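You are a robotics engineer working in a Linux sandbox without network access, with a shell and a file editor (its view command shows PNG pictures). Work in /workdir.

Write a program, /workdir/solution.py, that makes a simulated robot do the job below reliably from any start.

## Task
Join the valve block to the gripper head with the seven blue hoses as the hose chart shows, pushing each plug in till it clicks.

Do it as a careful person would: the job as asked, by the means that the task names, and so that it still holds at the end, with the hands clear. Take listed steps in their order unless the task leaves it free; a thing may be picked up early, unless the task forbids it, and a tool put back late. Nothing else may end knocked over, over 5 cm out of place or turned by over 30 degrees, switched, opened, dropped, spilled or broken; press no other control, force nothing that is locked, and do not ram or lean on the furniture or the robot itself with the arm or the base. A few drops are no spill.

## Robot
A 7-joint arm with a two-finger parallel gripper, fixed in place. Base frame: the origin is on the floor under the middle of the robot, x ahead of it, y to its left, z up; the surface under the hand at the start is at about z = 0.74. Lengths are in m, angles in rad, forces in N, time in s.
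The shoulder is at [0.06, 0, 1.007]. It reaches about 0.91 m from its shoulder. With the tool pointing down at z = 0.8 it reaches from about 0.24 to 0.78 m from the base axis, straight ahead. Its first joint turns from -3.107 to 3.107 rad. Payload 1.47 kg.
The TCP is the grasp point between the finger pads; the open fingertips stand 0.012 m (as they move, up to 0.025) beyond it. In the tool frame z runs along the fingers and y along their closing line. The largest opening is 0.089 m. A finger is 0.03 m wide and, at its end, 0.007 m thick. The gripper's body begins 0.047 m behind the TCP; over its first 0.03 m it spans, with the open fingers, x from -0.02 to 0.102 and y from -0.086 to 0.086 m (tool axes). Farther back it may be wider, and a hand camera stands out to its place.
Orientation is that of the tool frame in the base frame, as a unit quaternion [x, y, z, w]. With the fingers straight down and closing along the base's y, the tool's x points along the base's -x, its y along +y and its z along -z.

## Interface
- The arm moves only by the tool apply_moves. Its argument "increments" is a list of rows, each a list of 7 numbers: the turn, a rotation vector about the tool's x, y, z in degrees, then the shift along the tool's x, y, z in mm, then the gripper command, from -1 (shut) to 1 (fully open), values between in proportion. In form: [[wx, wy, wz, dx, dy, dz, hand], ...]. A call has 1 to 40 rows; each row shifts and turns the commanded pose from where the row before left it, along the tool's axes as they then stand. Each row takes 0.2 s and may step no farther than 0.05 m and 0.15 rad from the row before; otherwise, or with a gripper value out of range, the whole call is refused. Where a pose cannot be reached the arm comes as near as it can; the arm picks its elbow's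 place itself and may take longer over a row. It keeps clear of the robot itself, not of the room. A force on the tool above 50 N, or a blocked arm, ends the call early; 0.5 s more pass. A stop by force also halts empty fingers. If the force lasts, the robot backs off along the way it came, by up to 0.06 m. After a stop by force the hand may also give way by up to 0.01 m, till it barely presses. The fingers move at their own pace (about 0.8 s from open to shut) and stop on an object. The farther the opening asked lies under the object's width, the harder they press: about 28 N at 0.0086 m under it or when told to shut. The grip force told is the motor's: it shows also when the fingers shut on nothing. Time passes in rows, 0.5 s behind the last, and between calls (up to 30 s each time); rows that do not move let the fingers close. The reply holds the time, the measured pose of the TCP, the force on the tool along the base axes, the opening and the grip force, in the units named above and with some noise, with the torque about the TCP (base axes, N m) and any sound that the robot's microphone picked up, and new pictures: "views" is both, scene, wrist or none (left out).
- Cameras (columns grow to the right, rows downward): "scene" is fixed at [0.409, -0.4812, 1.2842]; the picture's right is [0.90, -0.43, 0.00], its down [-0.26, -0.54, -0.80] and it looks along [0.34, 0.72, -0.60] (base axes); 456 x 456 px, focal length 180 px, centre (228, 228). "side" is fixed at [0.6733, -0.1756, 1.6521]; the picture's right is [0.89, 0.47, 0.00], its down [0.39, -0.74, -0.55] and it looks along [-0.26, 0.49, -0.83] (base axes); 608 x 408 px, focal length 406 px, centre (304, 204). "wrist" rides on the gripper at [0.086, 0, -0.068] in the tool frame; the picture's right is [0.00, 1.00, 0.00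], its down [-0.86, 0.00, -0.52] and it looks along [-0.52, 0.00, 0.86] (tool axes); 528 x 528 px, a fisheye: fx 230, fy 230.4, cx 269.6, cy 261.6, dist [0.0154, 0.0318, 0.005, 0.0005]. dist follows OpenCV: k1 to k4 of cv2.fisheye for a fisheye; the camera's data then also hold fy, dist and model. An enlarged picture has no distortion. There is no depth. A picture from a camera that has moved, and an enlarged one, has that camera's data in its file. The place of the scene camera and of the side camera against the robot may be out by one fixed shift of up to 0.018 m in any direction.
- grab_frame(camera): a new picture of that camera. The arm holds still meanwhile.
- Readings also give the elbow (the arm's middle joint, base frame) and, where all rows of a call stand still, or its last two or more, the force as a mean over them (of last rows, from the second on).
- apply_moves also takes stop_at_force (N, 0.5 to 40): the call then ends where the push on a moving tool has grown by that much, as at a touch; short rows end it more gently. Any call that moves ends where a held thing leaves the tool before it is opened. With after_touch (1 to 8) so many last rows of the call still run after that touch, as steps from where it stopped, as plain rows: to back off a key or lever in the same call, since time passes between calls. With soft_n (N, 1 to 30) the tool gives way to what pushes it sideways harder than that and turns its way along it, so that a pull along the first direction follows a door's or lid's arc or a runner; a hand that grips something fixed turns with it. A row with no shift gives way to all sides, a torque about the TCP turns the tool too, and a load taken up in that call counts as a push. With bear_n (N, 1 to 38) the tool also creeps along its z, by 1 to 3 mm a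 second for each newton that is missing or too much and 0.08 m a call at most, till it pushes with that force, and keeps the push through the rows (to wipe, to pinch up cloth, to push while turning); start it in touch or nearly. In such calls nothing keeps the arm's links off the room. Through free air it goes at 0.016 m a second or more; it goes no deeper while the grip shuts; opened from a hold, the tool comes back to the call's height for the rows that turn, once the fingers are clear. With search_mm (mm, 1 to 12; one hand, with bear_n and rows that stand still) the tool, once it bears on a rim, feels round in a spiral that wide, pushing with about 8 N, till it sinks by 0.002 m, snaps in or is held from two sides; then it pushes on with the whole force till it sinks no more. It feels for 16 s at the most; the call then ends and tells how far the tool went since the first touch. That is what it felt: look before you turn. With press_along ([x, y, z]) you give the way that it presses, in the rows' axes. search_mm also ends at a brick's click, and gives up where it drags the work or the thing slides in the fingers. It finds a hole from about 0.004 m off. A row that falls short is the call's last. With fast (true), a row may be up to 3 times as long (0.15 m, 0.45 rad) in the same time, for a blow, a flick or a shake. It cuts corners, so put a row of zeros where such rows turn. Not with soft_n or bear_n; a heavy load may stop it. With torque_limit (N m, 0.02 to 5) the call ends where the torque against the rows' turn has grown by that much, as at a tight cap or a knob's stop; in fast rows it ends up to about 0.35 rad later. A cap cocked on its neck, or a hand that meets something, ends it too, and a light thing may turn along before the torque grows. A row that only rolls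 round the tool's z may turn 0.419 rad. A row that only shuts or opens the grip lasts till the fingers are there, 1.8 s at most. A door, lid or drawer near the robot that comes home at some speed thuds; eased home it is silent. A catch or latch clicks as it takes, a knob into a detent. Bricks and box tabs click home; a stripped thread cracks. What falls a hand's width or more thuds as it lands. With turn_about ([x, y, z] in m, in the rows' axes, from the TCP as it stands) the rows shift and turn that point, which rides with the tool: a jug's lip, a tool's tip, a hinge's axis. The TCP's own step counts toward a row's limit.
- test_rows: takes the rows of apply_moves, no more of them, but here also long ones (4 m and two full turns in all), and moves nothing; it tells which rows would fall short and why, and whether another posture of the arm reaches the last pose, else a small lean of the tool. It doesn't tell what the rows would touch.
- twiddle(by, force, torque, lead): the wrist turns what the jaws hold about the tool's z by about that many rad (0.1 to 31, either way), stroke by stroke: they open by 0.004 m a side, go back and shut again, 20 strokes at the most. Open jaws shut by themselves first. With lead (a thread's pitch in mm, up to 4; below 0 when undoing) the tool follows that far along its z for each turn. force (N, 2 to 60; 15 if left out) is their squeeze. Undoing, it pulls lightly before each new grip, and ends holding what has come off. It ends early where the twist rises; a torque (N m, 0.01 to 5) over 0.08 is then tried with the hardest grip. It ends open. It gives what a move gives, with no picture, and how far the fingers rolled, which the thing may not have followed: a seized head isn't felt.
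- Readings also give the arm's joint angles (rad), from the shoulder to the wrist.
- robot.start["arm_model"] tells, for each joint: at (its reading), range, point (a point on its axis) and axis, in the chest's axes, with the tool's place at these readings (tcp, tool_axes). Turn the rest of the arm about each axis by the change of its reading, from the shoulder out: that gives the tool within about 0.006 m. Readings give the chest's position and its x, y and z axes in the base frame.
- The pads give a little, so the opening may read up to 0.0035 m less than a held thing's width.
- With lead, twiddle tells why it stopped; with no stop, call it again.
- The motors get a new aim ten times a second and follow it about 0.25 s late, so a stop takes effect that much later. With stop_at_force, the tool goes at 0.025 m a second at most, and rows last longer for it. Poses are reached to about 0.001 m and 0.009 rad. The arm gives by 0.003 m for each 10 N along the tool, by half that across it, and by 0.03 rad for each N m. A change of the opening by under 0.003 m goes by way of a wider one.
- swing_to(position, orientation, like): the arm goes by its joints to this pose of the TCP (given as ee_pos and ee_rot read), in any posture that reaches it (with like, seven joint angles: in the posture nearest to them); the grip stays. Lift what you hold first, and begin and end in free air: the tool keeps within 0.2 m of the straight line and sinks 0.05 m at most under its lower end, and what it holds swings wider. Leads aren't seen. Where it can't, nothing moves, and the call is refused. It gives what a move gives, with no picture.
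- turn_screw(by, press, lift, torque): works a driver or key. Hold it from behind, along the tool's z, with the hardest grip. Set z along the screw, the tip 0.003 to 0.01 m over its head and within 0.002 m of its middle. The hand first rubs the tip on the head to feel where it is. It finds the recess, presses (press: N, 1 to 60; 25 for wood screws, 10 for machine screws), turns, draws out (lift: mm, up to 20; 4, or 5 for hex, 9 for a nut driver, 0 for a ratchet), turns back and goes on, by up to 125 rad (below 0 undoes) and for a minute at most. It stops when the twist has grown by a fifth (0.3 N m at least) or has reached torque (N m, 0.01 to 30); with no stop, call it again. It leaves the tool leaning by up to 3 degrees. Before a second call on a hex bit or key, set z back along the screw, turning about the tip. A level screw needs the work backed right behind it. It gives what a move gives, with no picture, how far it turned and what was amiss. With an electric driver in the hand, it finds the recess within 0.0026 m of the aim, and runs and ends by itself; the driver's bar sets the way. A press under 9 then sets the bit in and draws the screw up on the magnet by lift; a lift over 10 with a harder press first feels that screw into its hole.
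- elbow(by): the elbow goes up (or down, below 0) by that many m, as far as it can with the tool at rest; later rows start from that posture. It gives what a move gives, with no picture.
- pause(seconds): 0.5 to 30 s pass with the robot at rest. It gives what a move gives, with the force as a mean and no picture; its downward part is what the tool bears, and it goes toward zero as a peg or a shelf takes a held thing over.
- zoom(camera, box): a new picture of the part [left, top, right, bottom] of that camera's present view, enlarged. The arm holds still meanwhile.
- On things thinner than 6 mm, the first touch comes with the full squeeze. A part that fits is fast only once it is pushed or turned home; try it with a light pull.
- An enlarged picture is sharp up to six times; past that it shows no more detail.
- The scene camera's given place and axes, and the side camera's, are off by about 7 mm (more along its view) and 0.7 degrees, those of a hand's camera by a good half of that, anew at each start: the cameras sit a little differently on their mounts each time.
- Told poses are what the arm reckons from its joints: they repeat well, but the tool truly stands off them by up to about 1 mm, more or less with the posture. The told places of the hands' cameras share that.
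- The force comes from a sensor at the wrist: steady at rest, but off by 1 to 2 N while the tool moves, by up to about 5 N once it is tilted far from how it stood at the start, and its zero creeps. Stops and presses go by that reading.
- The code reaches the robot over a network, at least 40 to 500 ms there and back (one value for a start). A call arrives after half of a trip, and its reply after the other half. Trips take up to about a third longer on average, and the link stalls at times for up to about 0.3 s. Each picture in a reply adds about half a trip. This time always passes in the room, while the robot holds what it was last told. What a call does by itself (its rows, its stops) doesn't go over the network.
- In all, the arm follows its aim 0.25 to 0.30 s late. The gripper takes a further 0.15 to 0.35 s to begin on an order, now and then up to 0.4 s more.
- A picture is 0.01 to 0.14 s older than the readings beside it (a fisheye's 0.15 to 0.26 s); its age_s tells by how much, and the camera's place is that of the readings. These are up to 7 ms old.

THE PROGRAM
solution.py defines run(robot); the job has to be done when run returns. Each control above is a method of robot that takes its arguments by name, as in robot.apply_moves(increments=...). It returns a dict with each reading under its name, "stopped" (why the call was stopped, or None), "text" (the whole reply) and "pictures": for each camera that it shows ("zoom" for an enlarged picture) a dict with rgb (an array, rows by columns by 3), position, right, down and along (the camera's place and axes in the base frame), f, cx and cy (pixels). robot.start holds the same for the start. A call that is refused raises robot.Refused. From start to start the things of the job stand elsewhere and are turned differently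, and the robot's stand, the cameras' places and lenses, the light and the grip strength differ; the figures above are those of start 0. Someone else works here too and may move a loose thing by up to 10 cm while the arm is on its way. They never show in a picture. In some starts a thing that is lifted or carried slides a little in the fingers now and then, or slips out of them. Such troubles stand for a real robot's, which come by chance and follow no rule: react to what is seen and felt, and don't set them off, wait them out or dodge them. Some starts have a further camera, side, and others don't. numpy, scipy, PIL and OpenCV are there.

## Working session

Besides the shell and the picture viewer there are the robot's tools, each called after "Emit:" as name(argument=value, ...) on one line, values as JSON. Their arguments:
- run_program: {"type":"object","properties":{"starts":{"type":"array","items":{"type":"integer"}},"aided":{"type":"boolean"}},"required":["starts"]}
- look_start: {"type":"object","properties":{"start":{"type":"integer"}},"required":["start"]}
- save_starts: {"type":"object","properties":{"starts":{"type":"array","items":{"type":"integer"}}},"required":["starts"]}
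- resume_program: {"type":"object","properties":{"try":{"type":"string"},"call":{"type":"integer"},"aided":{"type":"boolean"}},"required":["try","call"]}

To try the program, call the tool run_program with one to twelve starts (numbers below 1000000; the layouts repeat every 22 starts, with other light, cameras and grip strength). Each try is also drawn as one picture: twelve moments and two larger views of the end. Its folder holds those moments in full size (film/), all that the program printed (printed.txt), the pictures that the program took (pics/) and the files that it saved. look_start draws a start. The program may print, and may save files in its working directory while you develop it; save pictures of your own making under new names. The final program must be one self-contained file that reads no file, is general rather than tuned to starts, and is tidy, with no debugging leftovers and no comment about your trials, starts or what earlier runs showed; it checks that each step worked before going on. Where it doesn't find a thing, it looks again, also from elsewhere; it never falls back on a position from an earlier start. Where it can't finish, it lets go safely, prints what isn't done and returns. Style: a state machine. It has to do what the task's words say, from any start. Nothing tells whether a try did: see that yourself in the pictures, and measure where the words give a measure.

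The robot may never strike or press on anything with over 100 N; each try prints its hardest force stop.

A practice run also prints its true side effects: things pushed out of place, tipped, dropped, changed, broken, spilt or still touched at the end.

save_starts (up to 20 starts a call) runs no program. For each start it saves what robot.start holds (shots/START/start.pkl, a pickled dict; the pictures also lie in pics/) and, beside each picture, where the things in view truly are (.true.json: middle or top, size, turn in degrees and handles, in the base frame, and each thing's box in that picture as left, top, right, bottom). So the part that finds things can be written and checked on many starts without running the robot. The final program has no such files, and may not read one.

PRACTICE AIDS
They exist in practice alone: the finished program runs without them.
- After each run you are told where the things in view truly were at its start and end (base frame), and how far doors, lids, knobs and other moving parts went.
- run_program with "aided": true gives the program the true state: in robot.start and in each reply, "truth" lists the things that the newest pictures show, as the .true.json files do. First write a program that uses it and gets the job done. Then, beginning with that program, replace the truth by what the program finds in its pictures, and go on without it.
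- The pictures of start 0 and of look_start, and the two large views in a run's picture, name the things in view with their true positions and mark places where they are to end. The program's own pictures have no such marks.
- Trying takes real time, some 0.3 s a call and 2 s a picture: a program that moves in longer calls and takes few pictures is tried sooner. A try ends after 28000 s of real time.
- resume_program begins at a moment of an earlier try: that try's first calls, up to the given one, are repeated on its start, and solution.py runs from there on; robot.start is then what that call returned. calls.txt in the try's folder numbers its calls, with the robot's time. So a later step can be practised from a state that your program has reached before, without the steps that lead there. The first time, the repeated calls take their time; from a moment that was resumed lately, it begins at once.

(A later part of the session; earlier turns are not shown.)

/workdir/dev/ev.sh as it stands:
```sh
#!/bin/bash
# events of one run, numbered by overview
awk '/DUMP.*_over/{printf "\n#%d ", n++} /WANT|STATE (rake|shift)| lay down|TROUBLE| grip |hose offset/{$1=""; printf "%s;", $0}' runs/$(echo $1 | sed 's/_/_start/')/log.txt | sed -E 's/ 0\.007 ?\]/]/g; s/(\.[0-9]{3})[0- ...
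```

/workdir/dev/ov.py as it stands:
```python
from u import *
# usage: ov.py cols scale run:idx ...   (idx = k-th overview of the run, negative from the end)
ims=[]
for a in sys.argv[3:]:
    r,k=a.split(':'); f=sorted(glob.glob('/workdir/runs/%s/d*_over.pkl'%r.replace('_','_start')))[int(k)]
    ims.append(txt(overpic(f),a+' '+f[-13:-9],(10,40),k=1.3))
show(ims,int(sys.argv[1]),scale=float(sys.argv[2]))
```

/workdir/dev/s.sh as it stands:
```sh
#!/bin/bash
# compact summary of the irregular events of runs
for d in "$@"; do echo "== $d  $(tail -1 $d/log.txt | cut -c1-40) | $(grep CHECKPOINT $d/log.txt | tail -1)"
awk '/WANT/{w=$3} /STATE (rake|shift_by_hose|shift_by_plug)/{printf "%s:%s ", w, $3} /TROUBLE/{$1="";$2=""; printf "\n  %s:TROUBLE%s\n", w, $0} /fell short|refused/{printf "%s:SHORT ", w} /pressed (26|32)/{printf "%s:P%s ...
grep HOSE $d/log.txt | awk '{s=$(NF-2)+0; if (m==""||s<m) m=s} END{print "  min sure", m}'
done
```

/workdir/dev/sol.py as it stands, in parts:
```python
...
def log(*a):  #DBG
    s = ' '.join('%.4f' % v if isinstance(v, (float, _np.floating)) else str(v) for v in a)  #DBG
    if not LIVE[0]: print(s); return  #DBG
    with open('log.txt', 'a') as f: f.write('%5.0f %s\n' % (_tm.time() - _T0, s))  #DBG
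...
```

Emit:
run_program(starts=[41,42,29,22,23,24,28,30,32,33,35,36])

```text
start 41: the program ran to its end; ended at 682 s after 530 calls; force stops 0; side effects: none; picture: runs/014_start41/film.png
truly, at the start (base frame, m): blue air hose middle [0.31, 0.223, 0.743]; hose plug middle [0.114, 0.414, 0.747], turned 45.0 degrees; hose plug middle [0.504, 0.03, 0.747], turned -135.0 degrees; blue air hose middle [0.204, 0.302, 0.743]; hose plug middle [0.015, 0.5, 0.747], turned 44.0 degrees; hose plug middle [0.392, 0.104, 0.747], turned -136.0 degrees; blue air hose middle [0.425, 0.219, 0.744]; hose plug middle [0.22, 0.39, 0.747], turned 35.0 degrees; hose plug middle [0.663, 0.088, 0.747], turned -123.0 degrees; blue air hose middle [0.31, 0.441, 0.746]; hose plug middle [0.156, 0.639, 0.747], turned 47.0 degrees; hose plug middle [0.272, 0.226, 0.75], turned 123.0 degrees; blue air hose middle [0.348, 0.202, 0.734]; hose plug middle [0.184, 0.219, 0.619], turned -156.0 degrees; hose plug middle [0.535, 0.051, 0.747], turned -146.0 degrees; blue air hose middle [0.31, 0.408, 0.743]
truly, at the end (base frame, m): blue air hose middle [0.385, 0.315, 0.763]; hose plug middle [0.363, 0.511, 0.788], turned -45.0 degrees; hose plug middle [0.575, 0.299, 0.788], turned -46.0 degrees; blue air hose middle [0.326, 0.375, 0.765]; hose plug middle [0.306, 0.568, 0.788], turned -45.0 degrees; hose plug middle [0.519, 0.356, 0.788], turned -45.0 degrees; blue air hose middle [0.452, 0.279, 0.762]; hose plug middle [0.391, 0.483, 0.788], turned -45.0 degrees; hose plug middle [0.66, 0.214, 0.788], turned -45.0 degrees; blue air hose middle [0.338, 0.416, 0.765]; hose plug middle [0.25, 0.625, 0.788], turned -45.0 degrees; hose plug middle [0.547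, 0.328, 0.788], turned -46.0 degrees; blue air hose middle [0.408, 0.301, 0.764]; hose plug middle [0.419, 0.455, 0.788], turned 135.0 degrees; hose plug middle [0.603, 0.271, 0.788], turned 134.0 degrees; blue air hose middle [0.302, 0.403, 0.759]
Chart: 1-C, 2-A, 3-B, 4-F, 5-D, 6-G, 7-E
Trying anew: the fingers met something
All seven hoses are joined as the chart shows; every plug held a light pull.

start 42: the program ran to its end; ended at 1106 s after 895 calls; force stops 4, the hardest at 62 N; side effects: none; picture: runs/014_start42/film.png
truly, at the start (base frame, m): blue air hose middle [0.289, -0.3, 0.743]; hose plug middle [0.451, -0.085, 0.747], turned -54.0 degrees; hose plug middle [0.122, -0.515, 0.747], turned 141.0 degrees; blue air hose middle [0.395, -0.167, 0.745]; hose plug middle [0.59, 0.016, 0.747], turned -34.0 degrees; hose plug middle [0.2, -0.35, 0.747], turned 155.0 degrees; blue air hose middle [0.333, -0.361, 0.745]; hose plug middle [0.276, -0.168, 0.746], turned 70.0 degrees; hose plug middle [0.214, -0.588, 0.747], turned 149.0 degrees; blue air hose middle [0.481, -0.124, 0.744]; hose plug middle [0.63, 0.103, 0.747], turned -44.0 degrees; hose plug middle [0.327, -0.348, 0.747], turned 134.0 degrees; blue air hose middle [0.4, -0.245, 0.743]; hose plug middle [0.574, -0.034, 0.747], turned -37.0 degrees; hose plug middle [0.222, -0.452, 0.747], turned 140.0 degrees; blue air hose middle [0.533, -0.284, 0.743]
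truly, at the end (base frame, m): blue air hose middle [0.377, -0.316, 0.761]; hose plug middle [0.561, -0.313, 0.788], turned -135.0 degrees; hose plug middle [0.377, -0.497, 0.788], turned -135.0 degrees; blue air hose middle [0.427, -0.274, 0.762]; hose plug middle [0.618, -0.257, 0.788], turned -135.0 degrees; hose plug middle [0.404, -0.468, 0.788], turned -135.0 degrees; blue air hose middle [0.384, -0.347, 0.76]; hose plug middle [0.589, -0.285, 0.788], turned -135.0 degrees; hose plug middle [0.321, -0.554, 0.788], turned -135.0 degrees; blue air hose middle [0.524, -0.226, 0.77]; hose plug middle [0.731, -0.144, 0.788], turned -135.0 degrees; hose plug middle [0.433, -0.44, 0.788], turned -135.0 degrees; blue air hose middle [0.476, -0.229, 0.761]; hose plug middle [0.674, -0.2, 0.788], turned -135.0 degrees; hose plug middle [0.462, -0.412, 0.788], turned -135.0 degrees; blue air hose middle [0.506, -0.216, 0.76]
Chart: 1-C, 2-A, 3-B, 4-F, 5-D, 6-G, 7-E
Trying anew: the plug is not between the fingers
Trying anew: the fingers met something
Trying anew: the fingers met something
Trying anew: the fingers met something
Trying anew: the fingers met something
Trying anew: the arm was stopped on its way
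Trying anew: the fingers met something
Trying anew: the fingers met something
Trying anew: the fingers met something
Trying anew: the plug did not click into port D
All seven hoses are joined as the chart shows; every plug held a light pull.

start 29: the program ran to its end; ended at 581 s after 488 calls; force stops 0; side effects: none; picture: runs/014_start29/film.png
truly, at the start (base frame, m): blue air hose middle [0.32, -0.145, 0.743]; hose plug middle [0.318, 0.128, 0.747], turned 0.0 degrees; hose plug middle [0.321, -0.419, 0.747], turned -180.0 degrees; blue air hose middle [0.303, -0.045, 0.743]; hose plug middle [0.301, 0.228, 0.747], turned 0.0 degrees; hose plug middle [0.303, -0.319, 0.747], turned -180.0 degrees; blue air hose middle [0.395, -0.18, 0.743]; hose plug middle [0.413, 0.093, 0.747], turned -8.0 degrees; hose plug middle [0.391, -0.453, 0.747], turned 180.0 degrees; blue air hose middle [0.376, -0.103, 0.743]; hose plug middle [0.393, 0.17, 0.747], turned -4.0 degrees; hose plug middle [0.356, -0.375, 0.747], turned 176.0 degrees; blue air hose middle [0.564, -0.263, 0.743]; hose plug middle [0.568, 0.011, 0.747], turned -3.0 degrees; hose plug middle [0.58, -0.535, 0.747], turned -175.0 degrees; blue air hose middle [0.494, -0.056, 0.744]
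truly, at the end (base frame, m): blue air hose middle [0.479, -0.163, 0.77]; hose plug middle [0.568, 0.045, 0.788], turned -90.0 degrees; hose plug middle [0.568, -0.375, 0.788], turned -90.0 degrees; blue air hose middle [0.446, -0.023, 0.762]; hose plug middle [0.568, 0.125, 0.788], turned -90.0 degrees; hose plug middle [0.568, -0.175, 0.788], turned -90.0 degrees; blue air hose middle [0.447, -0.147, 0.759]; hose plug middle [0.568, 0.005, 0.788], turned -90.0 degrees; hose plug middle [0.568, -0.295, 0.788], turned -90.0 degrees; blue air hose middle [0.466, -0.22, 0.765]; hose plug middle [0.568, -0.035, 0.788], turned -90.0 degrees; hose plug middle [0.568, -0.415, 0.788], turned -90.0 degrees; blue air hose middle [0.444, -0.222, 0.758]; hose plug middle [0.568, -0.075, 0.788], turned -90.0 degrees; hose plug middle [0.568, -0.335, 0.788], turned -90.0 degrees; blue air hose middle [0.48, -0.048, 0.766]
Chart: 1-C, 2-A, 3-B, 4-F, 5-D, 6-G, 7-E
All seven hoses are joined as the chart shows; every plug held a light pull.

start 22: the program ran to its end; ended at 751 s after 556 calls; force stops 0; side effects: none; picture: runs/014_start22/film.png
truly, at the start (base frame, m): blue air hose middle [0.395, 0.197, 0.743]; hose plug middle [0.2, 0.389, 0.747], turned 45.0 degrees; hose plug middle [0.589, 0.004, 0.747], turned -135.0 degrees; blue air hose middle [0.313, 0.329, 0.743]; hose plug middle [0.116, 0.519, 0.747], turned 46.0 degrees; hose plug middle [0.509, 0.139, 0.747], turned -134.0 degrees; blue air hose middle [0.46, 0.235, 0.743]; hose plug middle [0.271, 0.432, 0.747], turned 44.0 degrees; hose plug middle [0.648, 0.036, 0.747], turned -136.0 degrees; blue air hose middle [0.458, 0.441, 0.743]; hose plug middle [0.275, 0.644,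 0.747], turned 37.0 degrees; hose plug middle [0.648, 0.244, 0.747], turned -136.0 degrees; blue air hose middle [0.506, 0.285, 0.743]; hose plug middle [0.312, 0.479, 0.747], turned 45.0 degrees; hose plug middle [0.698, 0.09, 0.747], turned -135.0 degrees; blue air hose middle [0.566, 0.351, 0.744]
truly, at the end (base frame, m): blue air hose middle [0.548, 0.227, 0.763]; hose plug middle [0.526, 0.42, 0.788], turned -45.0 degrees; hose plug middle [0.709, 0.236, 0.788], turned -45.0 degrees; blue air hose middle [0.402, 0.37, 0.761]; hose plug middle [0.384, 0.561, 0.788], turned -45.0 degrees; hose plug middle [0.596, 0.349, 0.788], turned -45.0 degrees; blue air hose middle [0.555, 0.241, 0.768]; hose plug middle [0.497, 0.448, 0.788], turned -45.0 degrees; hose plug middle [0.766, 0.179, 0.788], turned -45.0 degrees; blue air hose middle [0.445, 0.383, 0.76]; hose plug middle [0.356, 0.589, 0.788], turned -45.0 degrees; hose plug middle [0.652, 0.291, 0.788], turned -45.0 degrees; blue air hose middle [0.524, 0.299, 0.77]; hose plug middle [0.441, 0.504, 0.788], turned -45.0 degrees; hose plug middle [0.738, 0.207, 0.788], turned -45.0 degrees; blue air hose middle [0.428, 0.348, 0.759]
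Chart: 1-C, 2-A, 3-B, 4-F, 5-D, 6-G, 7-E
Trying anew: the fingers met something
All seven hoses are joined as the chart shows; every plug held a light pull.

start 23: the program ran to its end; ended at 896 s after 627 calls; force stops 0; side effects: none; picture: runs/014_start23/film.png
truly, at the start (base frame, m): blue air hose middle [0.257, -0.263, 0.743]; hose plug middle [0.441, -0.06, 0.747], turned -42.0 degrees; hose plug middle [0.073, -0.465, 0.747], turned 138.0 degrees; blue air hose middle [0.403, -0.159, 0.743]; hose plug middle [0.589, 0.042, 0.747], turned -43.0 degrees; hose plug middle [0.216, -0.358, 0.747], turned 137.0 degrees; blue air hose middle [0.293, -0.327, 0.743]; hose plug middle [0.477, -0.125, 0.747], turned -42.0 degrees; hose plug middle [0.108, -0.528, 0.747], turned 138.0 degrees; blue air hose middle [0.577, -0.263, 0.743]; hose plug middle [0.756, -0.056, 0.747], turned -41.0 degrees; hose plug middle [0.397, -0.468, 0.747], turned 139.0 degrees; blue air hose middle [0.4, -0.257, 0.743]; hose plug middle [0.572, -0.044, 0.747], turned -39.0 degrees; hose plug middle [0.228, -0.469, 0.747], turned 141.0 degrees; blue air hose middle [0.483, -0.317, 0.744]
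truly, at the end (base frame, m): blue air hose middle [0.332, -0.373, 0.763]; hose plug middle [0.526, -0.349, 0.788], turned -135.0 degrees; hose plug middle [0.342, -0.533, 0.788], turned -135.0 degrees; blue air hose middle [0.444, -0.259, 0.762]; hose plug middle [0.639, -0.236, 0.788], turned -135.0 degrees; hose plug middle [0.427, -0.448, 0.788], turned -135.0 degrees; blue air hose middle [0.349, -0.376, 0.767]; hose plug middle [0.554, -0.32, 0.788], turned -135.0 degrees; hose plug middle [0.285, -0.589, 0.788], turned -135.0 degrees; blue air hose middle [0.49, -0.268, 0.76]; hose plug middle [0.695, -0.179, 0.788], turned -135.0 degrees; hose plug middle [0.398, -0.476, 0.788], turned -136.0 degrees; blue air hose middle [0.394, -0.309, 0.76]; hose plug middle [0.582, -0.292, 0.788], turned -135.0 degrees; hose plug middle [0.37, -0.504, 0.788], turned -135.0 degrees; blue air hose middle [0.477, -0.226, 0.758]
Chart: 1-C, 2-A, 3-B, 4-F, 5-D, 6-G, 7-E
All seven hoses are joined as the chart shows; every plug held a light pull.

start 24: the program ran to its end; ended at 670 s after 510 calls; force stops 0; side effects: none; picture: runs/014_start24/film.png
truly, at the start (base frame, m): blue air hose middle [0.247, -0.263, 0.743]; hose plug middle [0.436, -0.065, 0.747], turned -44.0 degrees; hose plug middle [0.053, -0.456, 0.747], turned 135.0 degrees; blue air hose middle [0.347, -0.19, 0.743]; hose plug middle [0.518, 0.023, 0.747], turned -38.0 degrees; hose plug middle [0.177, -0.404, 0.747], turned 144.0 degrees; blue air hose middle [0.293, -0.319, 0.743]; hose plug middle [0.478, -0.117, 0.747], turned -43.0 degrees; hose plug middle [0.106, -0.519, 0.747], turned 137.0 degrees; blue air hose middle [0.386, -0.273, 0.743]; hose plug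 middle [0.569, -0.07, 0.747], turned -42.0 degrees; hose plug middle [0.201, -0.475, 0.747], turned 138.0 degrees; blue air hose middle [0.348, -0.355, 0.743]; hose plug middle [0.539, -0.159, 0.747], turned -44.0 degrees; hose plug middle [0.158, -0.552, 0.747], turned 136.0 degrees; blue air hose middle [0.501, -0.302, 0.744]
truly, at the end (base frame, m): blue air hose middle [0.353, -0.348, 0.763]; hose plug middle [0.547, -0.327, 0.788], turned -135.0 degrees; hose plug middle [0.335, -0.54, 0.788], turned -135.0 degrees; blue air hose middle [0.445, -0.257, 0.762]; hose plug middle [0.632, -0.243, 0.788], turned -135.0 degrees; hose plug middle [0.42, -0.455, 0.788], turned -135.0 degrees; blue air hose middle [0.31, -0.383, 0.76]; hose plug middle [0.49, -0.384, 0.788], turned -135.0 degrees; hose plug middle [0.307, -0.568, 0.788], turned -136.0 degrees; blue air hose middle [0.407, -0.299, 0.759]; hose plug middle [0.604, -0.271, 0.788], turned -135.0 degrees; hose plug middle [0.392, -0.483, 0.788], turned -135.0 degrees; blue air hose middle [0.316, -0.417, 0.761]; hose plug middle [0.519, -0.356, 0.788], turned -135.0 degrees; hose plug middle [0.25, -0.624, 0.788], turned -135.0 degrees; blue air hose middle [0.45, -0.31, 0.766]
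Chart: 1-C, 2-A, 3-B, 4-F, 5-D, 6-G, 7-E
All seven hoses are joined as the chart shows; every plug held a light pull.

start 28: the program ran to its end; ended at 961 s after 734 calls; force stops 0; side effects: none; picture: runs/014_start28/film.png
truly, at the start (base frame, m): blue air hose middle [0.521, 0.064, 0.743]; hose plug middle [0.291, 0.212, 0.747], turned 53.0 degrees; hose plug middle [0.755, -0.077, 0.747], turned -122.0 degrees; blue air hose middle [0.333, 0.254, 0.745]; hose plug middle [0.183, 0.482, 0.747], turned 37.0 degrees; hose plug middle [0.509, 0.048, 0.747], turned -130.0 degrees; blue air hose middle [0.51, 0.116, 0.745]; hose plug middle [0.46, 0.106, 0.747], turned -123.0 degrees; hose plug middle [0.682, -0.057, 0.747], turned -140.0 degrees; blue air hose middle [0.359, 0.248, 0.744]; hose plug middle [0.145, 0.416, 0.747], turned 49.0 degrees; hose plug middle [0.587, 0.098, 0.747], turned -125.0 degrees; blue air hose middle [0.577, 0.23, 0.743]; hose plug middle [0.412, 0.444, 0.747], turned 50.0 degrees; hose plug middle [0.742, 0.012, 0.747], turned -142.0 degrees; blue air hose middle [0.469, 0.35, 0.744]
truly, at the end (base frame, m): blue air hose middle [0.529, 0.163, 0.761]; hose plug middle [0.526, 0.349, 0.788], turned -44.0 degrees; hose plug middle [0.71, 0.165, 0.788], turned -45.0 degrees; blue air hose middle [0.441, 0.308, 0.771]; hose plug middle [0.356, 0.519, 0.788], turned -45.0 degrees; hose plug middle [0.653, 0.222, 0.788], turned -45.0 degrees; blue air hose middle [0.557, 0.179, 0.767]; hose plug middle [0.497, 0.377, 0.788], turned 135.0 degrees; hose plug middle [0.766, 0.108, 0.788], turned 135.0 degrees; blue air hose middle [0.525, 0.224, 0.772]; hose plug middle [0.441, 0.434, 0.788],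 turned -45.0 degrees; hose plug middle [0.737, 0.136, 0.788], turned -45.0 degrees; blue air hose middle [0.508, 0.206, 0.758]; hose plug middle [0.469, 0.405, 0.788], turned -45.0 degrees; hose plug middle [0.681, 0.193, 0.788], turned -45.0 degrees; blue air hose middle [0.402, 0.305, 0.759]
Chart: 1-C, 2-A, 3-B, 4-F, 5-D, 6-G, 7-E
Trying anew: the plug did not click into port 7
Trying anew: the fingers met something
Trying anew: the fingers did not get round the plug
Trying anew: the plug is not between the fingers
All seven hoses are joined as the chart shows; every plug held a light pull.

start 30: the program ran to its end; ended at 789 s after 577 calls; force stops 0; side effects: none; picture: runs/014_start30/film.png
truly, at the start (base frame, m): blue air hose middle [0.275, 0.225, 0.743]; hose plug middle [0.08, 0.418, 0.747], turned 45.0 degrees; hose plug middle [0.468, 0.032, 0.747], turned -135.0 degrees; blue air hose middle [0.25, 0.305, 0.743]; hose plug middle [0.048, 0.489, 0.747], turned 47.0 degrees; hose plug middle [0.451, 0.119, 0.747], turned -133.0 degrees; blue air hose middle [0.336, 0.289, 0.743]; hose plug middle [0.136, 0.476, 0.747], turned 47.0 degrees; hose plug middle [0.535, 0.101, 0.747], turned -133.0 degrees; blue air hose middle [0.23, 0.494, 0.744]; hose plug middle [0.084, 0.721, 0.747], turned 39.0 degrees; hose plug middle [0.395, 0.284, 0.747], turned -127.0 degrees; blue air hose middle [0.301, 0.345, 0.743]; hose plug middle [0.097, 0.528, 0.747], turned 48.0 degrees; hose plug middle [0.504, 0.163, 0.747], turned -132.0 degrees; blue air hose middle [0.256, 0.493, 0.743]
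truly, at the end (base frame, m): blue air hose middle [0.392, 0.303, 0.759]; hose plug middle [0.384, 0.49, 0.788], turned -45.0 degrees; hose plug middle [0.568, 0.306, 0.788], turned -45.0 degrees; blue air hose middle [0.415, 0.311, 0.768]; hose plug middle [0.356, 0.518, 0.788], turned -45.0 degrees; hose plug middle [0.625, 0.25, 0.788], turned -45.0 degrees; blue air hose middle [0.384, 0.365, 0.773]; hose plug middle [0.3, 0.575, 0.788], turned -45.0 degrees; hose plug middle [0.596, 0.278, 0.788], turned -45.0 degrees; blue air hose middle [0.323, 0.409, 0.76]; hose plug middle [0.271, 0.603, 0.788], turned -45.0 degrees; hose plug middle [0.483, 0.391, 0.788], turned -45.0 degrees; blue air hose middle [0.354, 0.35, 0.76]; hose plug middle [0.328, 0.547, 0.788], turned -45.0 degrees; hose plug middle [0.54, 0.335, 0.788], turned -45.0 degrees; blue air hose middle [0.253, 0.464, 0.757]
Chart: 1-C, 2-A, 3-B, 4-F, 5-D, 6-G, 7-E
All seven hoses are joined as the chart shows; every plug held a light pull.

start 32: the program ran to its end; ended at 732 s after 538 calls; force stops 0; side effects: none; picture: runs/014_start32/film.png
truly, at the start (base frame, m): blue air hose middle [0.309, 0.315, 0.743]; hose plug middle [0.296, 0.588, 0.747], turned 3.0 degrees; hose plug middle [0.32, 0.042, 0.747], turned -177.0 degrees; blue air hose middle [0.362, 0.333, 0.743]; hose plug middle [0.362, 0.607, 0.747], turned 0.0 degrees; hose plug middle [0.36, 0.06, 0.747], turned 180.0 degrees; blue air hose middle [0.457, 0.177, 0.745]; hose plug middle [0.384, 0.44, 0.747], turned 14.0 degrees; hose plug middle [0.516, -0.09, 0.747], turned -166.0 degrees; blue air hose middle [0.408, 0.28, 0.743]; hose plug middle [0.402, 0.55, 0.747], turned 13.0 degrees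; hose plug middle [0.419, 0.009, 0.747], turned -169.0 degrees; blue air hose middle [0.442, 0.197, 0.743]; hose plug middle [0.446, 0.466, 0.747], turned 13.0 degrees; hose plug middle [0.443, -0.072, 0.747], turned -170.0 degrees; blue air hose middle [0.47, 0.267, 0.745]
truly, at the end (base frame, m): blue air hose middle [0.464, 0.175, 0.769]; hose plug middle [0.568, 0.365, 0.788], turned -90.0 degrees; hose plug middle [0.568, -0.015, 0.788], turned -90.0 degrees; blue air hose middle [0.479, 0.356, 0.773]; hose plug middle [0.568, 0.565, 0.788], turned -90.0 degrees; hose plug middle [0.568, 0.145, 0.788], turned -90.0 degrees; blue air hose middle [0.441, 0.189, 0.759]; hose plug middle [0.568, 0.325, 0.788], turned -90.0 degrees; hose plug middle [0.568, 0.065, 0.788], turned -90.0 degrees; blue air hose middle [0.446, 0.252, 0.761]; hose plug middle [0.568, 0.405, 0.788], turned -90.0 degrees; hose plug middle [0.568, 0.105, 0.788], turned -90.0 degrees; blue air hose middle [0.481, 0.235, 0.768]; hose plug middle [0.568, 0.445, 0.788], turned -90.0 degrees; hose plug middle [0.568, 0.025, 0.788], turned -90.0 degrees; blue air hose middle [0.447, 0.337, 0.76]
Chart: 1-C, 2-A, 3-B, 4-F, 5-D, 6-G, 7-E
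All seven hoses are joined as the chart shows; every plug held a light pull.

start 33: the program ran to its end; ended at 878 s after 535 calls; force stops 0; side effects: none; picture: runs/014_start33/film.png
truly, at the start (base frame, m): blue air hose middle [0.399, -0.064, 0.743]; hose plug middle [0.394, 0.209, 0.747], turned 1.0 degrees; hose plug middle [0.403, -0.338, 0.747], turned -179.0 degrees; blue air hose middle [0.455, 0.019, 0.743]; hose plug middle [0.458, 0.292, 0.747], turned -1.0 degrees; hose plug middle [0.45, -0.255, 0.747], turned 179.0 degrees; blue air hose middle [0.592, -0.193, 0.744]; hose plug middle [0.633, 0.077, 0.747], turned -6.0 degrees; hose plug middle [0.544, -0.461, 0.747], turned 171.0 degrees; blue air hose middle [0.508, 0.015, 0.743]; hose plug middle [0.505, 0.289, 0.747], turned 0.0 degrees; hose plug middle [0.512, -0.258, 0.747], turned -177.0 degrees; blue air hose middle [0.499, -0.081, 0.743]; hose plug middle [0.493, 0.192, 0.747], turned 1.0 degrees; hose plug middle [0.504, -0.354, 0.747], turned -178.0 degrees; blue air hose middle [0.65, -0.014, 0.743]
truly, at the end (base frame, m): blue air hose middle [0.54, -0.155, 0.761]; hose plug middle [0.668, -0.025, 0.788], turned -90.0 degrees; hose plug middle [0.668, -0.285, 0.788], turned -90.0 degrees; blue air hose middle [0.546, -0.095, 0.761]; hose plug middle [0.668, 0.055, 0.788], turned -90.0 degrees; hose plug middle [0.668, -0.245, 0.788], turned -90.0 degrees; blue air hose middle [0.567, -0.171, 0.76]; hose plug middle [0.668, 0.015, 0.788], turned -90.0 degrees; hose plug middle [0.668, -0.365, 0.788], turned -89.0 degrees; blue air hose middle [0.546, 0.028, 0.76]; hose plug middle [0.668, 0.175, 0.788], turned -90.0 degrees; hose plug middle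 [0.668, -0.125, 0.788], turned -90.0 degrees; blue air hose middle [0.58, -0.114, 0.77]; hose plug middle [0.668, 0.095, 0.788], turned -89.0 degrees; hose plug middle [0.668, -0.325, 0.788], turned -90.0 degrees; blue air hose middle [0.586, 0.005, 0.759]
Chart: 1-C, 2-A, 3-B, 4-F, 5-D, 6-G, 7-E
All seven hoses are joined as the chart shows; every plug held a light pull.

start 35: the program ran to its end; ended at 685 s after 558 calls; force stops 0; side effects: none; picture: runs/014_start35/film.png
truly, at the start (base frame, m): blue air hose middle [0.328, 0.175, 0.743]; hose plug middle [0.129, 0.363, 0.747], turned 46.0 degrees; hose plug middle [0.525, -0.014, 0.747], turned -134.0 degrees; blue air hose middle [0.295, 0.35, 0.743]; hose plug middle [0.141, 0.576, 0.747], turned 34.0 degrees; hose plug middle [0.445, 0.121, 0.747], turned -148.0 degrees; blue air hose middle [0.31, 0.257, 0.743]; hose plug middle [0.097, 0.43, 0.747], turned 51.0 degrees; hose plug middle [0.521, 0.083, 0.747], turned -129.0 degrees; blue air hose middle [0.332, 0.388, 0.743]; hose plug middle [0.169, 0.606, 0.747], turned 40.0 degrees; hose plug middle [0.496, 0.169, 0.747], turned -143.0 degrees; blue air hose middle [0.442, 0.389, 0.744]; hose plug middle [0.254, 0.587, 0.747], turned 44.0 degrees; hose plug middle [0.619, 0.181, 0.747], turned -138.0 degrees; blue air hose middle [0.428, 0.309, 0.744]
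truly, at the end (base frame, m): blue air hose middle [0.461, 0.232, 0.761]; hose plug middle [0.455, 0.42, 0.788], turned -45.0 degrees; hose plug middle [0.639, 0.236, 0.788], turned -46.0 degrees; blue air hose middle [0.36, 0.341, 0.762]; hose plug middle [0.342, 0.533, 0.788], turned -45.0 degrees; hose plug middle [0.554, 0.32, 0.788], turned -45.0 degrees; blue air hose middle [0.487, 0.24, 0.769]; hose plug middle [0.427, 0.448, 0.788], turned -45.0 degrees; hose plug middle [0.695, 0.179, 0.788], turned -45.0 degrees; blue air hose middle [0.337, 0.366, 0.761]; hose plug middle [0.314, 0.561, 0.788], turned -45.0 degrees; hose plug middle [0.526, 0.349, 0.788], turned -45.0 degrees; blue air hose middle [0.378, 0.384, 0.759]; hose plug middle [0.285, 0.589, 0.788], turned -45.0 degrees; hose plug middle [0.582, 0.292, 0.788], turned -44.0 degrees; blue air hose middle [0.41, 0.3, 0.76]
Chart: 1-C, 2-A, 3-B, 4-F, 5-D, 6-G, 7-E
Trying anew: the plug is not between the fingers
All seven hoses are joined as the chart shows; every plug held a light pull.

start 36: the program ran to its end; ended at 719 s after 535 calls; force stops 0; side effects: none; picture: runs/014_start36/film.png
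truly, at the start (base frame, m): blue air hose middle [0.419, -0.081, 0.743]; hose plug middle [0.42, 0.192, 0.747], turned 0.0 degrees; hose plug middle [0.417, -0.355, 0.747], turned 180.0 degrees; blue air hose middle [0.45, 0.059, 0.743]; hose plug middle [0.457, 0.332, 0.747], turned -2.0 degrees; hose plug middle [0.441, -0.214, 0.747], turned 178.0 degrees; blue air hose middle [0.48, -0.112, 0.743]; hose plug middle [0.475, 0.161, 0.747], turned 1.0 degrees; hose plug middle [0.484, -0.386, 0.747], turned -179.0 degrees; blue air hose middle [0.512, 0.039, 0.743]; hose plug middle [0.508, 0.313, 0.747], turned 1.0 degrees; hose plug middle [0.515, -0.234, 0.747], turned -179.0 degrees; blue air hose middle [0.539, -0.057, 0.743]; hose plug middle [0.539, 0.216, 0.747], turned 0.0 degrees; hose plug middle [0.538, -0.331, 0.747], turned -179.0 degrees; blue air hose middle [0.607, 0.006, 0.743]
truly, at the end (base frame, m): blue air hose middle [0.552, -0.125, 0.762]; hose plug middle [0.668, 0.025, 0.788], turned -90.0 degrees; hose plug middle [0.668, -0.235, 0.788], turned -90.0 degrees; blue air hose middle [0.58, -0.065, 0.775]; hose plug middle [0.668, 0.145, 0.788], turned -90.0 degrees; hose plug middle [0.668, -0.275, 0.788], turned -91.0 degrees; blue air hose middle [0.563, -0.123, 0.766]; hose plug middle [0.668, 0.065, 0.788], turned -90.0 degrees; hose plug middle [0.668, -0.315, 0.788], turned -90.0 degrees; blue air hose middle [0.58, 0.055, 0.771]; hose plug middle [0.668, 0.265, 0.788], turned -90.0 degrees; hose plug middle [0.668, -0.155, 0.788], turned -90.0 degrees; blue air hose middle [0.548, -0.049, 0.759]; hose plug middle [0.668, 0.105, 0.788], turned -90.0 degrees; hose plug middle [0.668, -0.195, 0.788], turned -90.0 degrees;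 blue air hose middle [0.548, 0.077, 0.759]
Chart: 1-C, 2-A, 3-B, 4-F, 5-D, 6-G, 7-E
All seven hoses are joined as the chart shows; every plug held a light pull.
```

```bash
cd /workdir; cp -r src tmp/src_014; dev/s.sh runs/014_* | grep -v '^ *$' | tr -s ' ' | awk '/^==/{printf "\n%s t=%s ", $2,$NF; next} {printf "%s;", $0}' | sed 's/TROUBLE the //g'; echo; dev/ev.sh 014_42 | cut -c1-200
```

```text
runs/014_start22 t=748.1000 4:hose A:rake A:plug B:rake ; B:fingers met something;B:rake B:hose ; min sure 7.5;
runs/014_start23 t=893.5000 4:plug A:rake A:rake A:plug A:plug A:plug B:plug B:plug B:plug ; min sure 13.3;
runs/014_start24 t=667.6000 1:plug C:plug E:rake ; min sure 8.3;
runs/014_start28 t=959.3000 7:P26 7:P26 7:P26 7:P32 7:P32 7:P32 ; 7:plug did not click into port 7;6:rake 3:hose A:rake ; A:fingers met something;A:rake A:plug ; A:fingers did not get round the plug;A:SHORT A:plug A:plug C:plug ; C:plug is not between the fingers;D:plug E:plug F:plug ; min sure 1;
runs/014_start29 t=579.1000 7:rake A:plug ; min sure 13.6;
runs/014_start30 t=786.2000 A:rake A:plug A:plug B:plug D:plug F:plug ; min sure 2;
runs/014_start32 t=730.1000 A:rake A:plug B:plug C:plug D:hose ; min sure 9.1;
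runs/014_start33 t=872.5000 7:rake 3:plug 2:plug A:plug B:rake ; min sure 12.5;
runs/014_start35 t=683.2000 6:plug 3:plug ; 3:plug is not between the fingers;3:rake B:plug D:rake D:plug ; min sure 10.1;
runs/014_start36 t=716.3000 5:rake 3:plug A:plug A:plug F:plug ; min sure 11.6;
runs/014_start41 t=679.6000 [0+13] 7:hose ; 7:fingers met something;[0+13] 7:hose 7:plug 5:rake F:plug ; min sure 0.2;
runs/014_start42 t=1104.8000 7:plug 3:rake A:plug ; A:plug is not between the fingers;A:rake ; A:fingers met something;A:rake ; A:fingers met something;A:rake A:rake ; A:fingers met something;A:rake ; A:fingers met something;A:rake A:rake A:hose ; A:arm was stopped on its way;A:rake ; A:fingers met something;A:rake ; A:fingers met something;A:rake ; A:fingers met something;A:rake A:hose A:plug A:plug D:hose D:P26 D:P26 D:P32 D:P32 D:P32 ; D:plug did not click into port D; min sure 4.8;
#0  WANT 7 [0.049 0.312] 16.780; shift_by_plug; grip 0.200 0.026 [7.540 0. ] 0.001; lay down [-0.150 0.08] 81.353 0.009;
#1  WANT 7 [-0.134 0.247] 25.439; grip 0.040 0.026 [3.799 0. ] 0.001;
#2  WANT 6 [-0.152 0.079] 21.731; grip 0.040 0.026 [3.766 -0. ] 0.001;
#3  WANT 5 [-0.305 0.213] 22.599; grip 0.040 0.026 [3.807 0. ] 0.001;
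#4  WANT 4 [-0.272 0.143] 14.794; grip 0.040 0.026 [3.805 -0. ] 0.001;
#5  WANT 3 [-0.247 0.194] 23.598; rake;
#6  WANT 3 [-0.247 0.194] 25.493; grip 0.040 0.026 [3.940 0. ] 0.001;
#7  WANT 2 [-0.321 0.098] 20.532; grip 0.040 0.026 [3.811 -0. ] 0.001;
#8  WANT 1 [-0.393 0.253] 23.507; grip 0.040 0.026 [3.731 0. ] 0.001;
#9  WANT A [0.212 0.091] 18.473; shift_by_plug; grip 0.865 0.026 [0.167 7. ] 0.001; lay down [0.152 0.23] -109.114 0.009;
#10  WANT A [0.152 0.235] 13.200; grip 0.886 0.026 [15.940 -0. ] 0.001; TROUBLE the plug is not between the fingers;
#11  WANT A [0.062 -0.002] 6.938; rake; TROUBLE the fingers met something;
#12  WANT A [0.055 -0.000] 12.374; rake; TROUBLE the fingers met something;
#13  WANT A [0.054 -0.007] 19.646; rake;
#14  WANT A [0.047 -0.005] 12.998; rake; TROUBLE the fingers met something;
#15  WANT A [0.062 -0.003] 12.946; rake; TROUBLE the fingers met something;
#16  WANT A [0.054 -0.000] 12.734; rake;
#17  WANT A [0.053 -0.008] 19.839; rake;
#18  WANT A [0.048 -0.003] 18.581; shift_by_hose; hose offset -0.000 0.405; lay down [0.128 0.26] -108.751 0.092; TROUBLE the arm was stopped on its way;
#19  WANT A [0.086 0.037] 12.311; rake; TROUBLE the fingers met something;
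#20  WANT A [0.089 0.034] 18.943; rake; TROUBLE the fingers met something;
#21  WANT A [0.090 0.031] 19.170; rake; TROUBLE the fingers met something;
#22  WANT A [0.092 0.030] 22.243; rake;
#23  WANT A [0.089 0.051] 14.969; shift_by_hose; hose offset -0.000 0.333; lay down [0.109 0.23] -111.405 0.062;
#24  WANT A [0.144 0.211] 12.077; shift_by_plug; grip 0.000 0.026 [-0.197 0. ] 0.001; lay down [0.347 0.18] -86.941 0.009;
#25  WANT A [0.137 0.218] 13.004; shift_by_plug; grip 0.300 0.026 [0.042 0. ] 0.004; lay down [0.117 0.26] -105.189 0.008;
#26  WANT A [0.115 0.260] 15.646; grip 0.486 0.026 [15.874 0. ] 0.001;
#27  WANT B [0.253 0.152] 16.528; grip 0.060 0.026 [7.840 0. ] 0.001;
#28  WANT C [0.142 0.146] 23.883; grip 0.950 0.020 [3.924 -7. ] 0.001;
#29  WANT D [0.242 0.227] 26.143; shift_by_hose; hose offset 0.001 0.407; lay down [0.251 0.14] -68.511 0.062;
#30  WANT D [0.242 0.227] 23.943; grip 0.040 0.026 [11.186 -0. ] 0.001; TROUBLE the plug did not click into port D; lay down [0.242 0.26] -105.836 0.009;
#31  WANT D [0.239 0.260] 26.292; grip 0.040 0.026 [10.494 0. ] 0.001;
#32  WANT E [0.306 0.193] 27.120; grip 0.040 0.026 [3.771 0. ] 0.001;
#33  WANT F [0.260 0.141] 16.933; grip 0.072 0.026 [7.869 0. ] 0.001;
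#34  WANT G [0.351 0.070] 14.398; grip 0.796 0.026 [15.744 0. ] 0.001;
#35 
```

```bash
cd /workdir; cat > dev/seg.sh <<'E'
#!/bin/bash
# raw log between overview k and k+1
awk -v k=$2 '/DUMP.*_over/{n++} n==k+1' runs/$(echo $1 | sed 's/_/_start/')/log.txt | grep -v -e HOSE -e DUMP -e CHECKP -e 'STATE ch' | sed -E 's/^ *[0-9]+ +//; s/np.float64//g; s/ w ([0-9.]+) \[[^]]*\]/ w \1/; s/([0-9]\.[0-9])000 /\1 /' | tr -s ' ' | cut -c1-${3:-170}
E
chmod +x dev/seg.sh; dev/seg.sh 014_42 10; echo; dev/seg.sh 014_42 18; echo;  dev/seg.sh 014_42 30 | sed -n '2,45p'; cd dev; python3 ov.py 3 0.29 014_42:9 014_42:10 014_42:11 014_42:18 014_42:19 014_42:30 >/dev/null
```

```text
plugs 7 7 [(0.96, 0.84), (0.97, 0.81)]
WANT A [0.1528 0.2359 0.007 ] 13.2007
STATE take
. 367.7 [ 0.2713 -0.2975 0.8702] F [-0.3 0.1 0. ] w 0.0360 
. 369.2 [ 0.2727 -0.2955 0.8145] F [ 0.02 -0.11 -0.25] w 0.0360 
hover fit 0.9029 [ 0.0008 -0.0005 -0.002 ] [-0.4192 -2.4549]
grip 0.8863 0.0260 [15.9408 -0. ] 0.0013
. 370.7 [ 0.2727 -0.2955 0.8146] F [-0.18 0.12 0.21] w 0.0259 
. 371.5 [ 0.2727 -0.2976 0.7878] F [-0.1 0.5 -0.1] w 0.0259 
. 372.9 [ 0.2721 -0.2956 0.769 ] F [0. 0. 0.1] w 0.0259 
. 374.1 [ 0.2721 -0.2965 0.7691] F [-0.12 0.11 0.15] w 0.0140 
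STATE carry
. 374.9 [ 0.2865 -0.2977 0.7794] F [-0.2 0.1 -0.1] w 0.0140 
. 380.4 [ 0.4319 -0.3251 0.8106] F [-0.3 -0.7 0.4] w 0.0137 
STATE insert
in hand 0.8172 0.0137 [ 0.0002 -0.0003 0.0001] [-0.0629 -0.383 ]
. 381.8 [ 0.4588 -0.3535 0.8101] F [-0.2 -0.3 0.4] w 0.0137 
. 382.8 [ 0.4656 -0.3585 0.8115] F [-0.2 -0.2 0.3] w 0.0137 
. 401.2 [ 0.4777 -0.3761 0.812 ] F [-5. 5.17 -0.09] w 0.0137 [0.0025, -0.0073, 0.0011] 
pressed 20 -0.0011 [ 0.0011 0.0016 -0.0012]
. 403.0 [ 0.4781 -0.3763 0.8121] F [-11.16 15.55 8.49] w 0.0137 
pressed 20 -0.0011 [ 0.0011 0.0015 -0.001 ]
. 404.8 [ 0.4781 -0.3763 0.8121] F [-11.97 16.29 8.79] w 0.0137 
pressed 20 -0.0011 [ 0.0011 0.0015 -0.001 ]
. 406.1 [ 0.4738 -0.3735 0.8164] F [1.89 3.37 2.92] w 0.0004 
pressed -4 0.0032 [-0.0032 0.0027 -0.0058]
. 406.8 [ 0.472 -0.3735 0.818 ] F [-3.6 2.1 4.6] w 0.0000 stopped in row 1: the held thing left the tool; the commanded pose is 
. 408.4 [ 0.4315 -0.3258 0.8094] F [-0.4 -0.3 0.2] w 0.0000 
TROUBLE the plug is not between the fingers
STATE recover
. 409.4 [ 0.4287 -0.3219 0.8293] F [-0.4 -0.4 0.3] w 0.0000 
STATE look
. 410.2 [ 0.4278 -0.323 0.8701] F [ 0. -0.5 0.7] w 0.0000 
. 412.6 [ 0.4282 -0.1368 1.1625] F [-0.4 -0.3 0.4] w 0.0000 
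. 414.6 [ 0.4288 -0.1379 1.1615] F [-0.4 -0.1 0.2] w 0.0000 
. 415.5 [ 0.4284 -0.1378 1.1617] F [-0.35 -0.32 0.28] w 0.0000 

plugs 7 7 [(0.96, 0.64), (0.98, 0.36)]
WANT A [ 0.0482 -0.0039 0.007 ] 18.5818
shift [ 0.0482 -0.0039 0.007 ] [('shift_by_plug', None), ('shift_by_hose', (2.09)), ('rake', (3.17))]
STATE shift_by_hose
. 574.0 [ 0.4304 -0.3369 0.8701] F [-0.5 -0.1 -0.4] w 0.0101 
. 575.4 [ 0.43 -0.3352 0.795 ] F [ 0.19 0.21 -0.34] w 0.0101 
hose offset -0.0008 0.4058
. 576.3 [ 0.4294 -0.337 0.7771] F [0. 0.3 0.3] w 0.0101 
. 577.4 [ 0.4296 -0.3353 0.7667] F [0.2 0.3 0.3] w 0.0101 
. 578.6 [ 0.4291 -0.3366 0.7655] F [0.2 0.4 0.5] w 0.0101 stopped in row 1: the force on the tool changed by as much as was aske
set down at 0.0004 [0.2 0.4 0.5]
. 579.5 [ 0.4301 -0.3359 0.7656] F [0.1 0.4 0.1] w 0.0101 
. 580.7 [ 0.4302 -0.3359 0.7658] F [0.39 0.36 0.29] w 0.0029 
STATE lay_down
lay down [0.1282 0.26 0.007 ] -108.7510 0.0923
. 583.1 [ 0.4167 -0.3114 0.8396] F [ 0.6 0.2 -0.4] w 0.0029 pop stopped in row 8: the force on the tool passed its limit at 56 N (the 
TROUBLE the arm was stopped on its way
STATE recover
. 584.3 [ 0.4164 -0.3109 0.8394] F [0.09 0.44 0.04] w 0.0108 
STATE look
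. 585.1 [ 0.4172 -0.3113 0.8712] F [0.3 0.6 0.5] w 0.0108 
. 589.4 [ 0.4281 -0.1382 1.1615] F [-0.4 0.4 0. ] w 0.0108 
. 590.2 [ 0.4281 -0.1386 1.1617] F [-0.02 0.17 0.02] w 0.0108 

WANT D [0.2424 0.227 0.007 ] 23.9430
STATE take
. 890.9 [ 0.2092 -0.3597 0.8696] F [0. 0.9 0.4] w 0.0356 
. 892.4 [ 0.2094 -0.3595 0.8124] F [ 0.44 0.42 -0.37] w 0.0356 
hover fit 0.7993 [-0.0004 -0.0007 0.0026] [-0.0166 7.1864]
grip 0.0406 0.0260 [11.1864 -0. ] 0.0013
. 894.0 [ 0.2094 -0.3595 0.8125] F [0.21 0.78 0.1 ] w 0.0256 
. 894.8 [ 0.2103 -0.3587 0.7862] F [ 0.2 0.9 -0.1] w 0.0256 
. 896.1 [ 0.2112 -0.3598 0.7688] F [0.6 0.8 0.4] w 0.0256 
. 897.5 [ 0.2109 -0.3593 0.7688] F [0.37 0.77 0.09] w 0.0140 
STATE carry
. 898.4 [ 0.2242 -0.3532 0.7793] F [ 0.4 0.8 -0.1] w 0.0140 
. 903.8 [ 0.3504 -0.4131 0.8078] F [0.3 0.6 0.1] w 0.0140 
STATE insert
in hand 0.7343 0.0140 [-0.0004 -0.0004 0.0007] [ 0.1178 -0.654 ]
. 905.4 [ 0.3772 -0.4411 0.8093] F [0.2 0.8 0.2] w 0.0140 
. 906.3 [ 0.3833 -0.447 0.8083] F [0.2 0.5 0.3] w 0.0140 
. 913.3 [ 0.3954 -0.4601 0.8137] F [-5.06 6.97 1.33] w 0.0140 [0.0063, -0.0078, 0.0055] stopped in row 3: it sank and bears again, or is held from two sides; 
pressed 20 0.0034 [-0.0034 0.0001 -0.0042]
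. 915.1 [ 0.3991 -0.4639 0.8113] F [-9.29 12.01 4.26] w 0.0140 
pressed 20 -0.0016 [ 0.0016 0.0002 -0.0016]
. 916.9 [ 0.3992 -0.4639 0.8113] F [-12.54 15.73 5.14] w 0.0140 
pressed 20 -0.0016 [ 0.0016 0.0001 -0.0016]
. 918.2 [ 0.3947 -0.4596 0.8109] F [ 1.18 -0.56 -4.11] w 0.0140 
pressed -4 0.0043 [-0.0043 0.0003 -0.0014]
. 919.6 [ 0.3798 -0.4448 0.8141] F [ 0.4 0.5 -0.3] w 0.0140 
. 921.0 [ 0.3492 -0.4135 0.8085] F [ 0.2 0.4 -0.1] w 0.0140 
in hand 0.8541 0.0140 [-0.0017 -0.0006 0.0011] [0.2123 1.9267]
. 922.4 [ 0.3786 -0.4409 0.8058] F [0.5 0.8 0.2] w 0.0140 
. 923.2 [ 0.3828 -0.4471 0.8054] F [ 0.3 0.7 -0.1] w 0.0140 
. 929.8 [ 0.3994 -0.4635 0.8105] F [-5.07 6.7 2.59] w 0.0140 [0.0101, -0.0099, 0.0052] stopped in row 3: it sank and bears again, or is held from two sides; 
pressed 26 -0.0019 [ 0.0019 0.0002 -0.001 ]
. 931.6 [ 0.3996 -0.4637 0.8107] F [-14.69 18.45 10.5 ] w 0.0140 snap 
pressed 26 -0.0019 [ 0.0019 0.0002 -0.0011]
. 932.9 [ 0.3948 -0.4587 0.8102] F [-1.24 2.12 0.96] w 0.0140 
pressed -4 0.0046 [-0.0046 0.0001 -0.0008]
. 934.3 [ 0.3792 -0.444 0.8096] F [ 0.2 0.7 -0.1] w 0.0140 pop 
. 935.7 [ 0.3497 -0.4126 0.8091] F [0.2 0.7 0.2] w 0.0140 
in hand 0.8505 0.0140 [-0.0015 -0.0001 0.001 ] [0.2503 2.6449]
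. 937.1 [ 0.3775 -0.4412 0.8116] F [ 0.2 0.8 -0.4] w 0.0140 
. 937.9 [ 0.3839 -0.4469 0.813 ] F [0.2 0.7 0.2] w 0.0140 
. 942.4 [ 0.3996 -0.4636 0.8105] F [-5.62 7.27 0.77] w 0.0140 [0.0066, -0.0067, 0.0014] stopped in row 3: it sank and bears again, or is held from two sides; 
pressed 32 -0.0019 [ 0.0019 0.0002 -0.0009]
. 944.2 [ 0.3996 -0.4637 0.8106] F [-17.38 23.32 11.6 ] w 0.0140 
```

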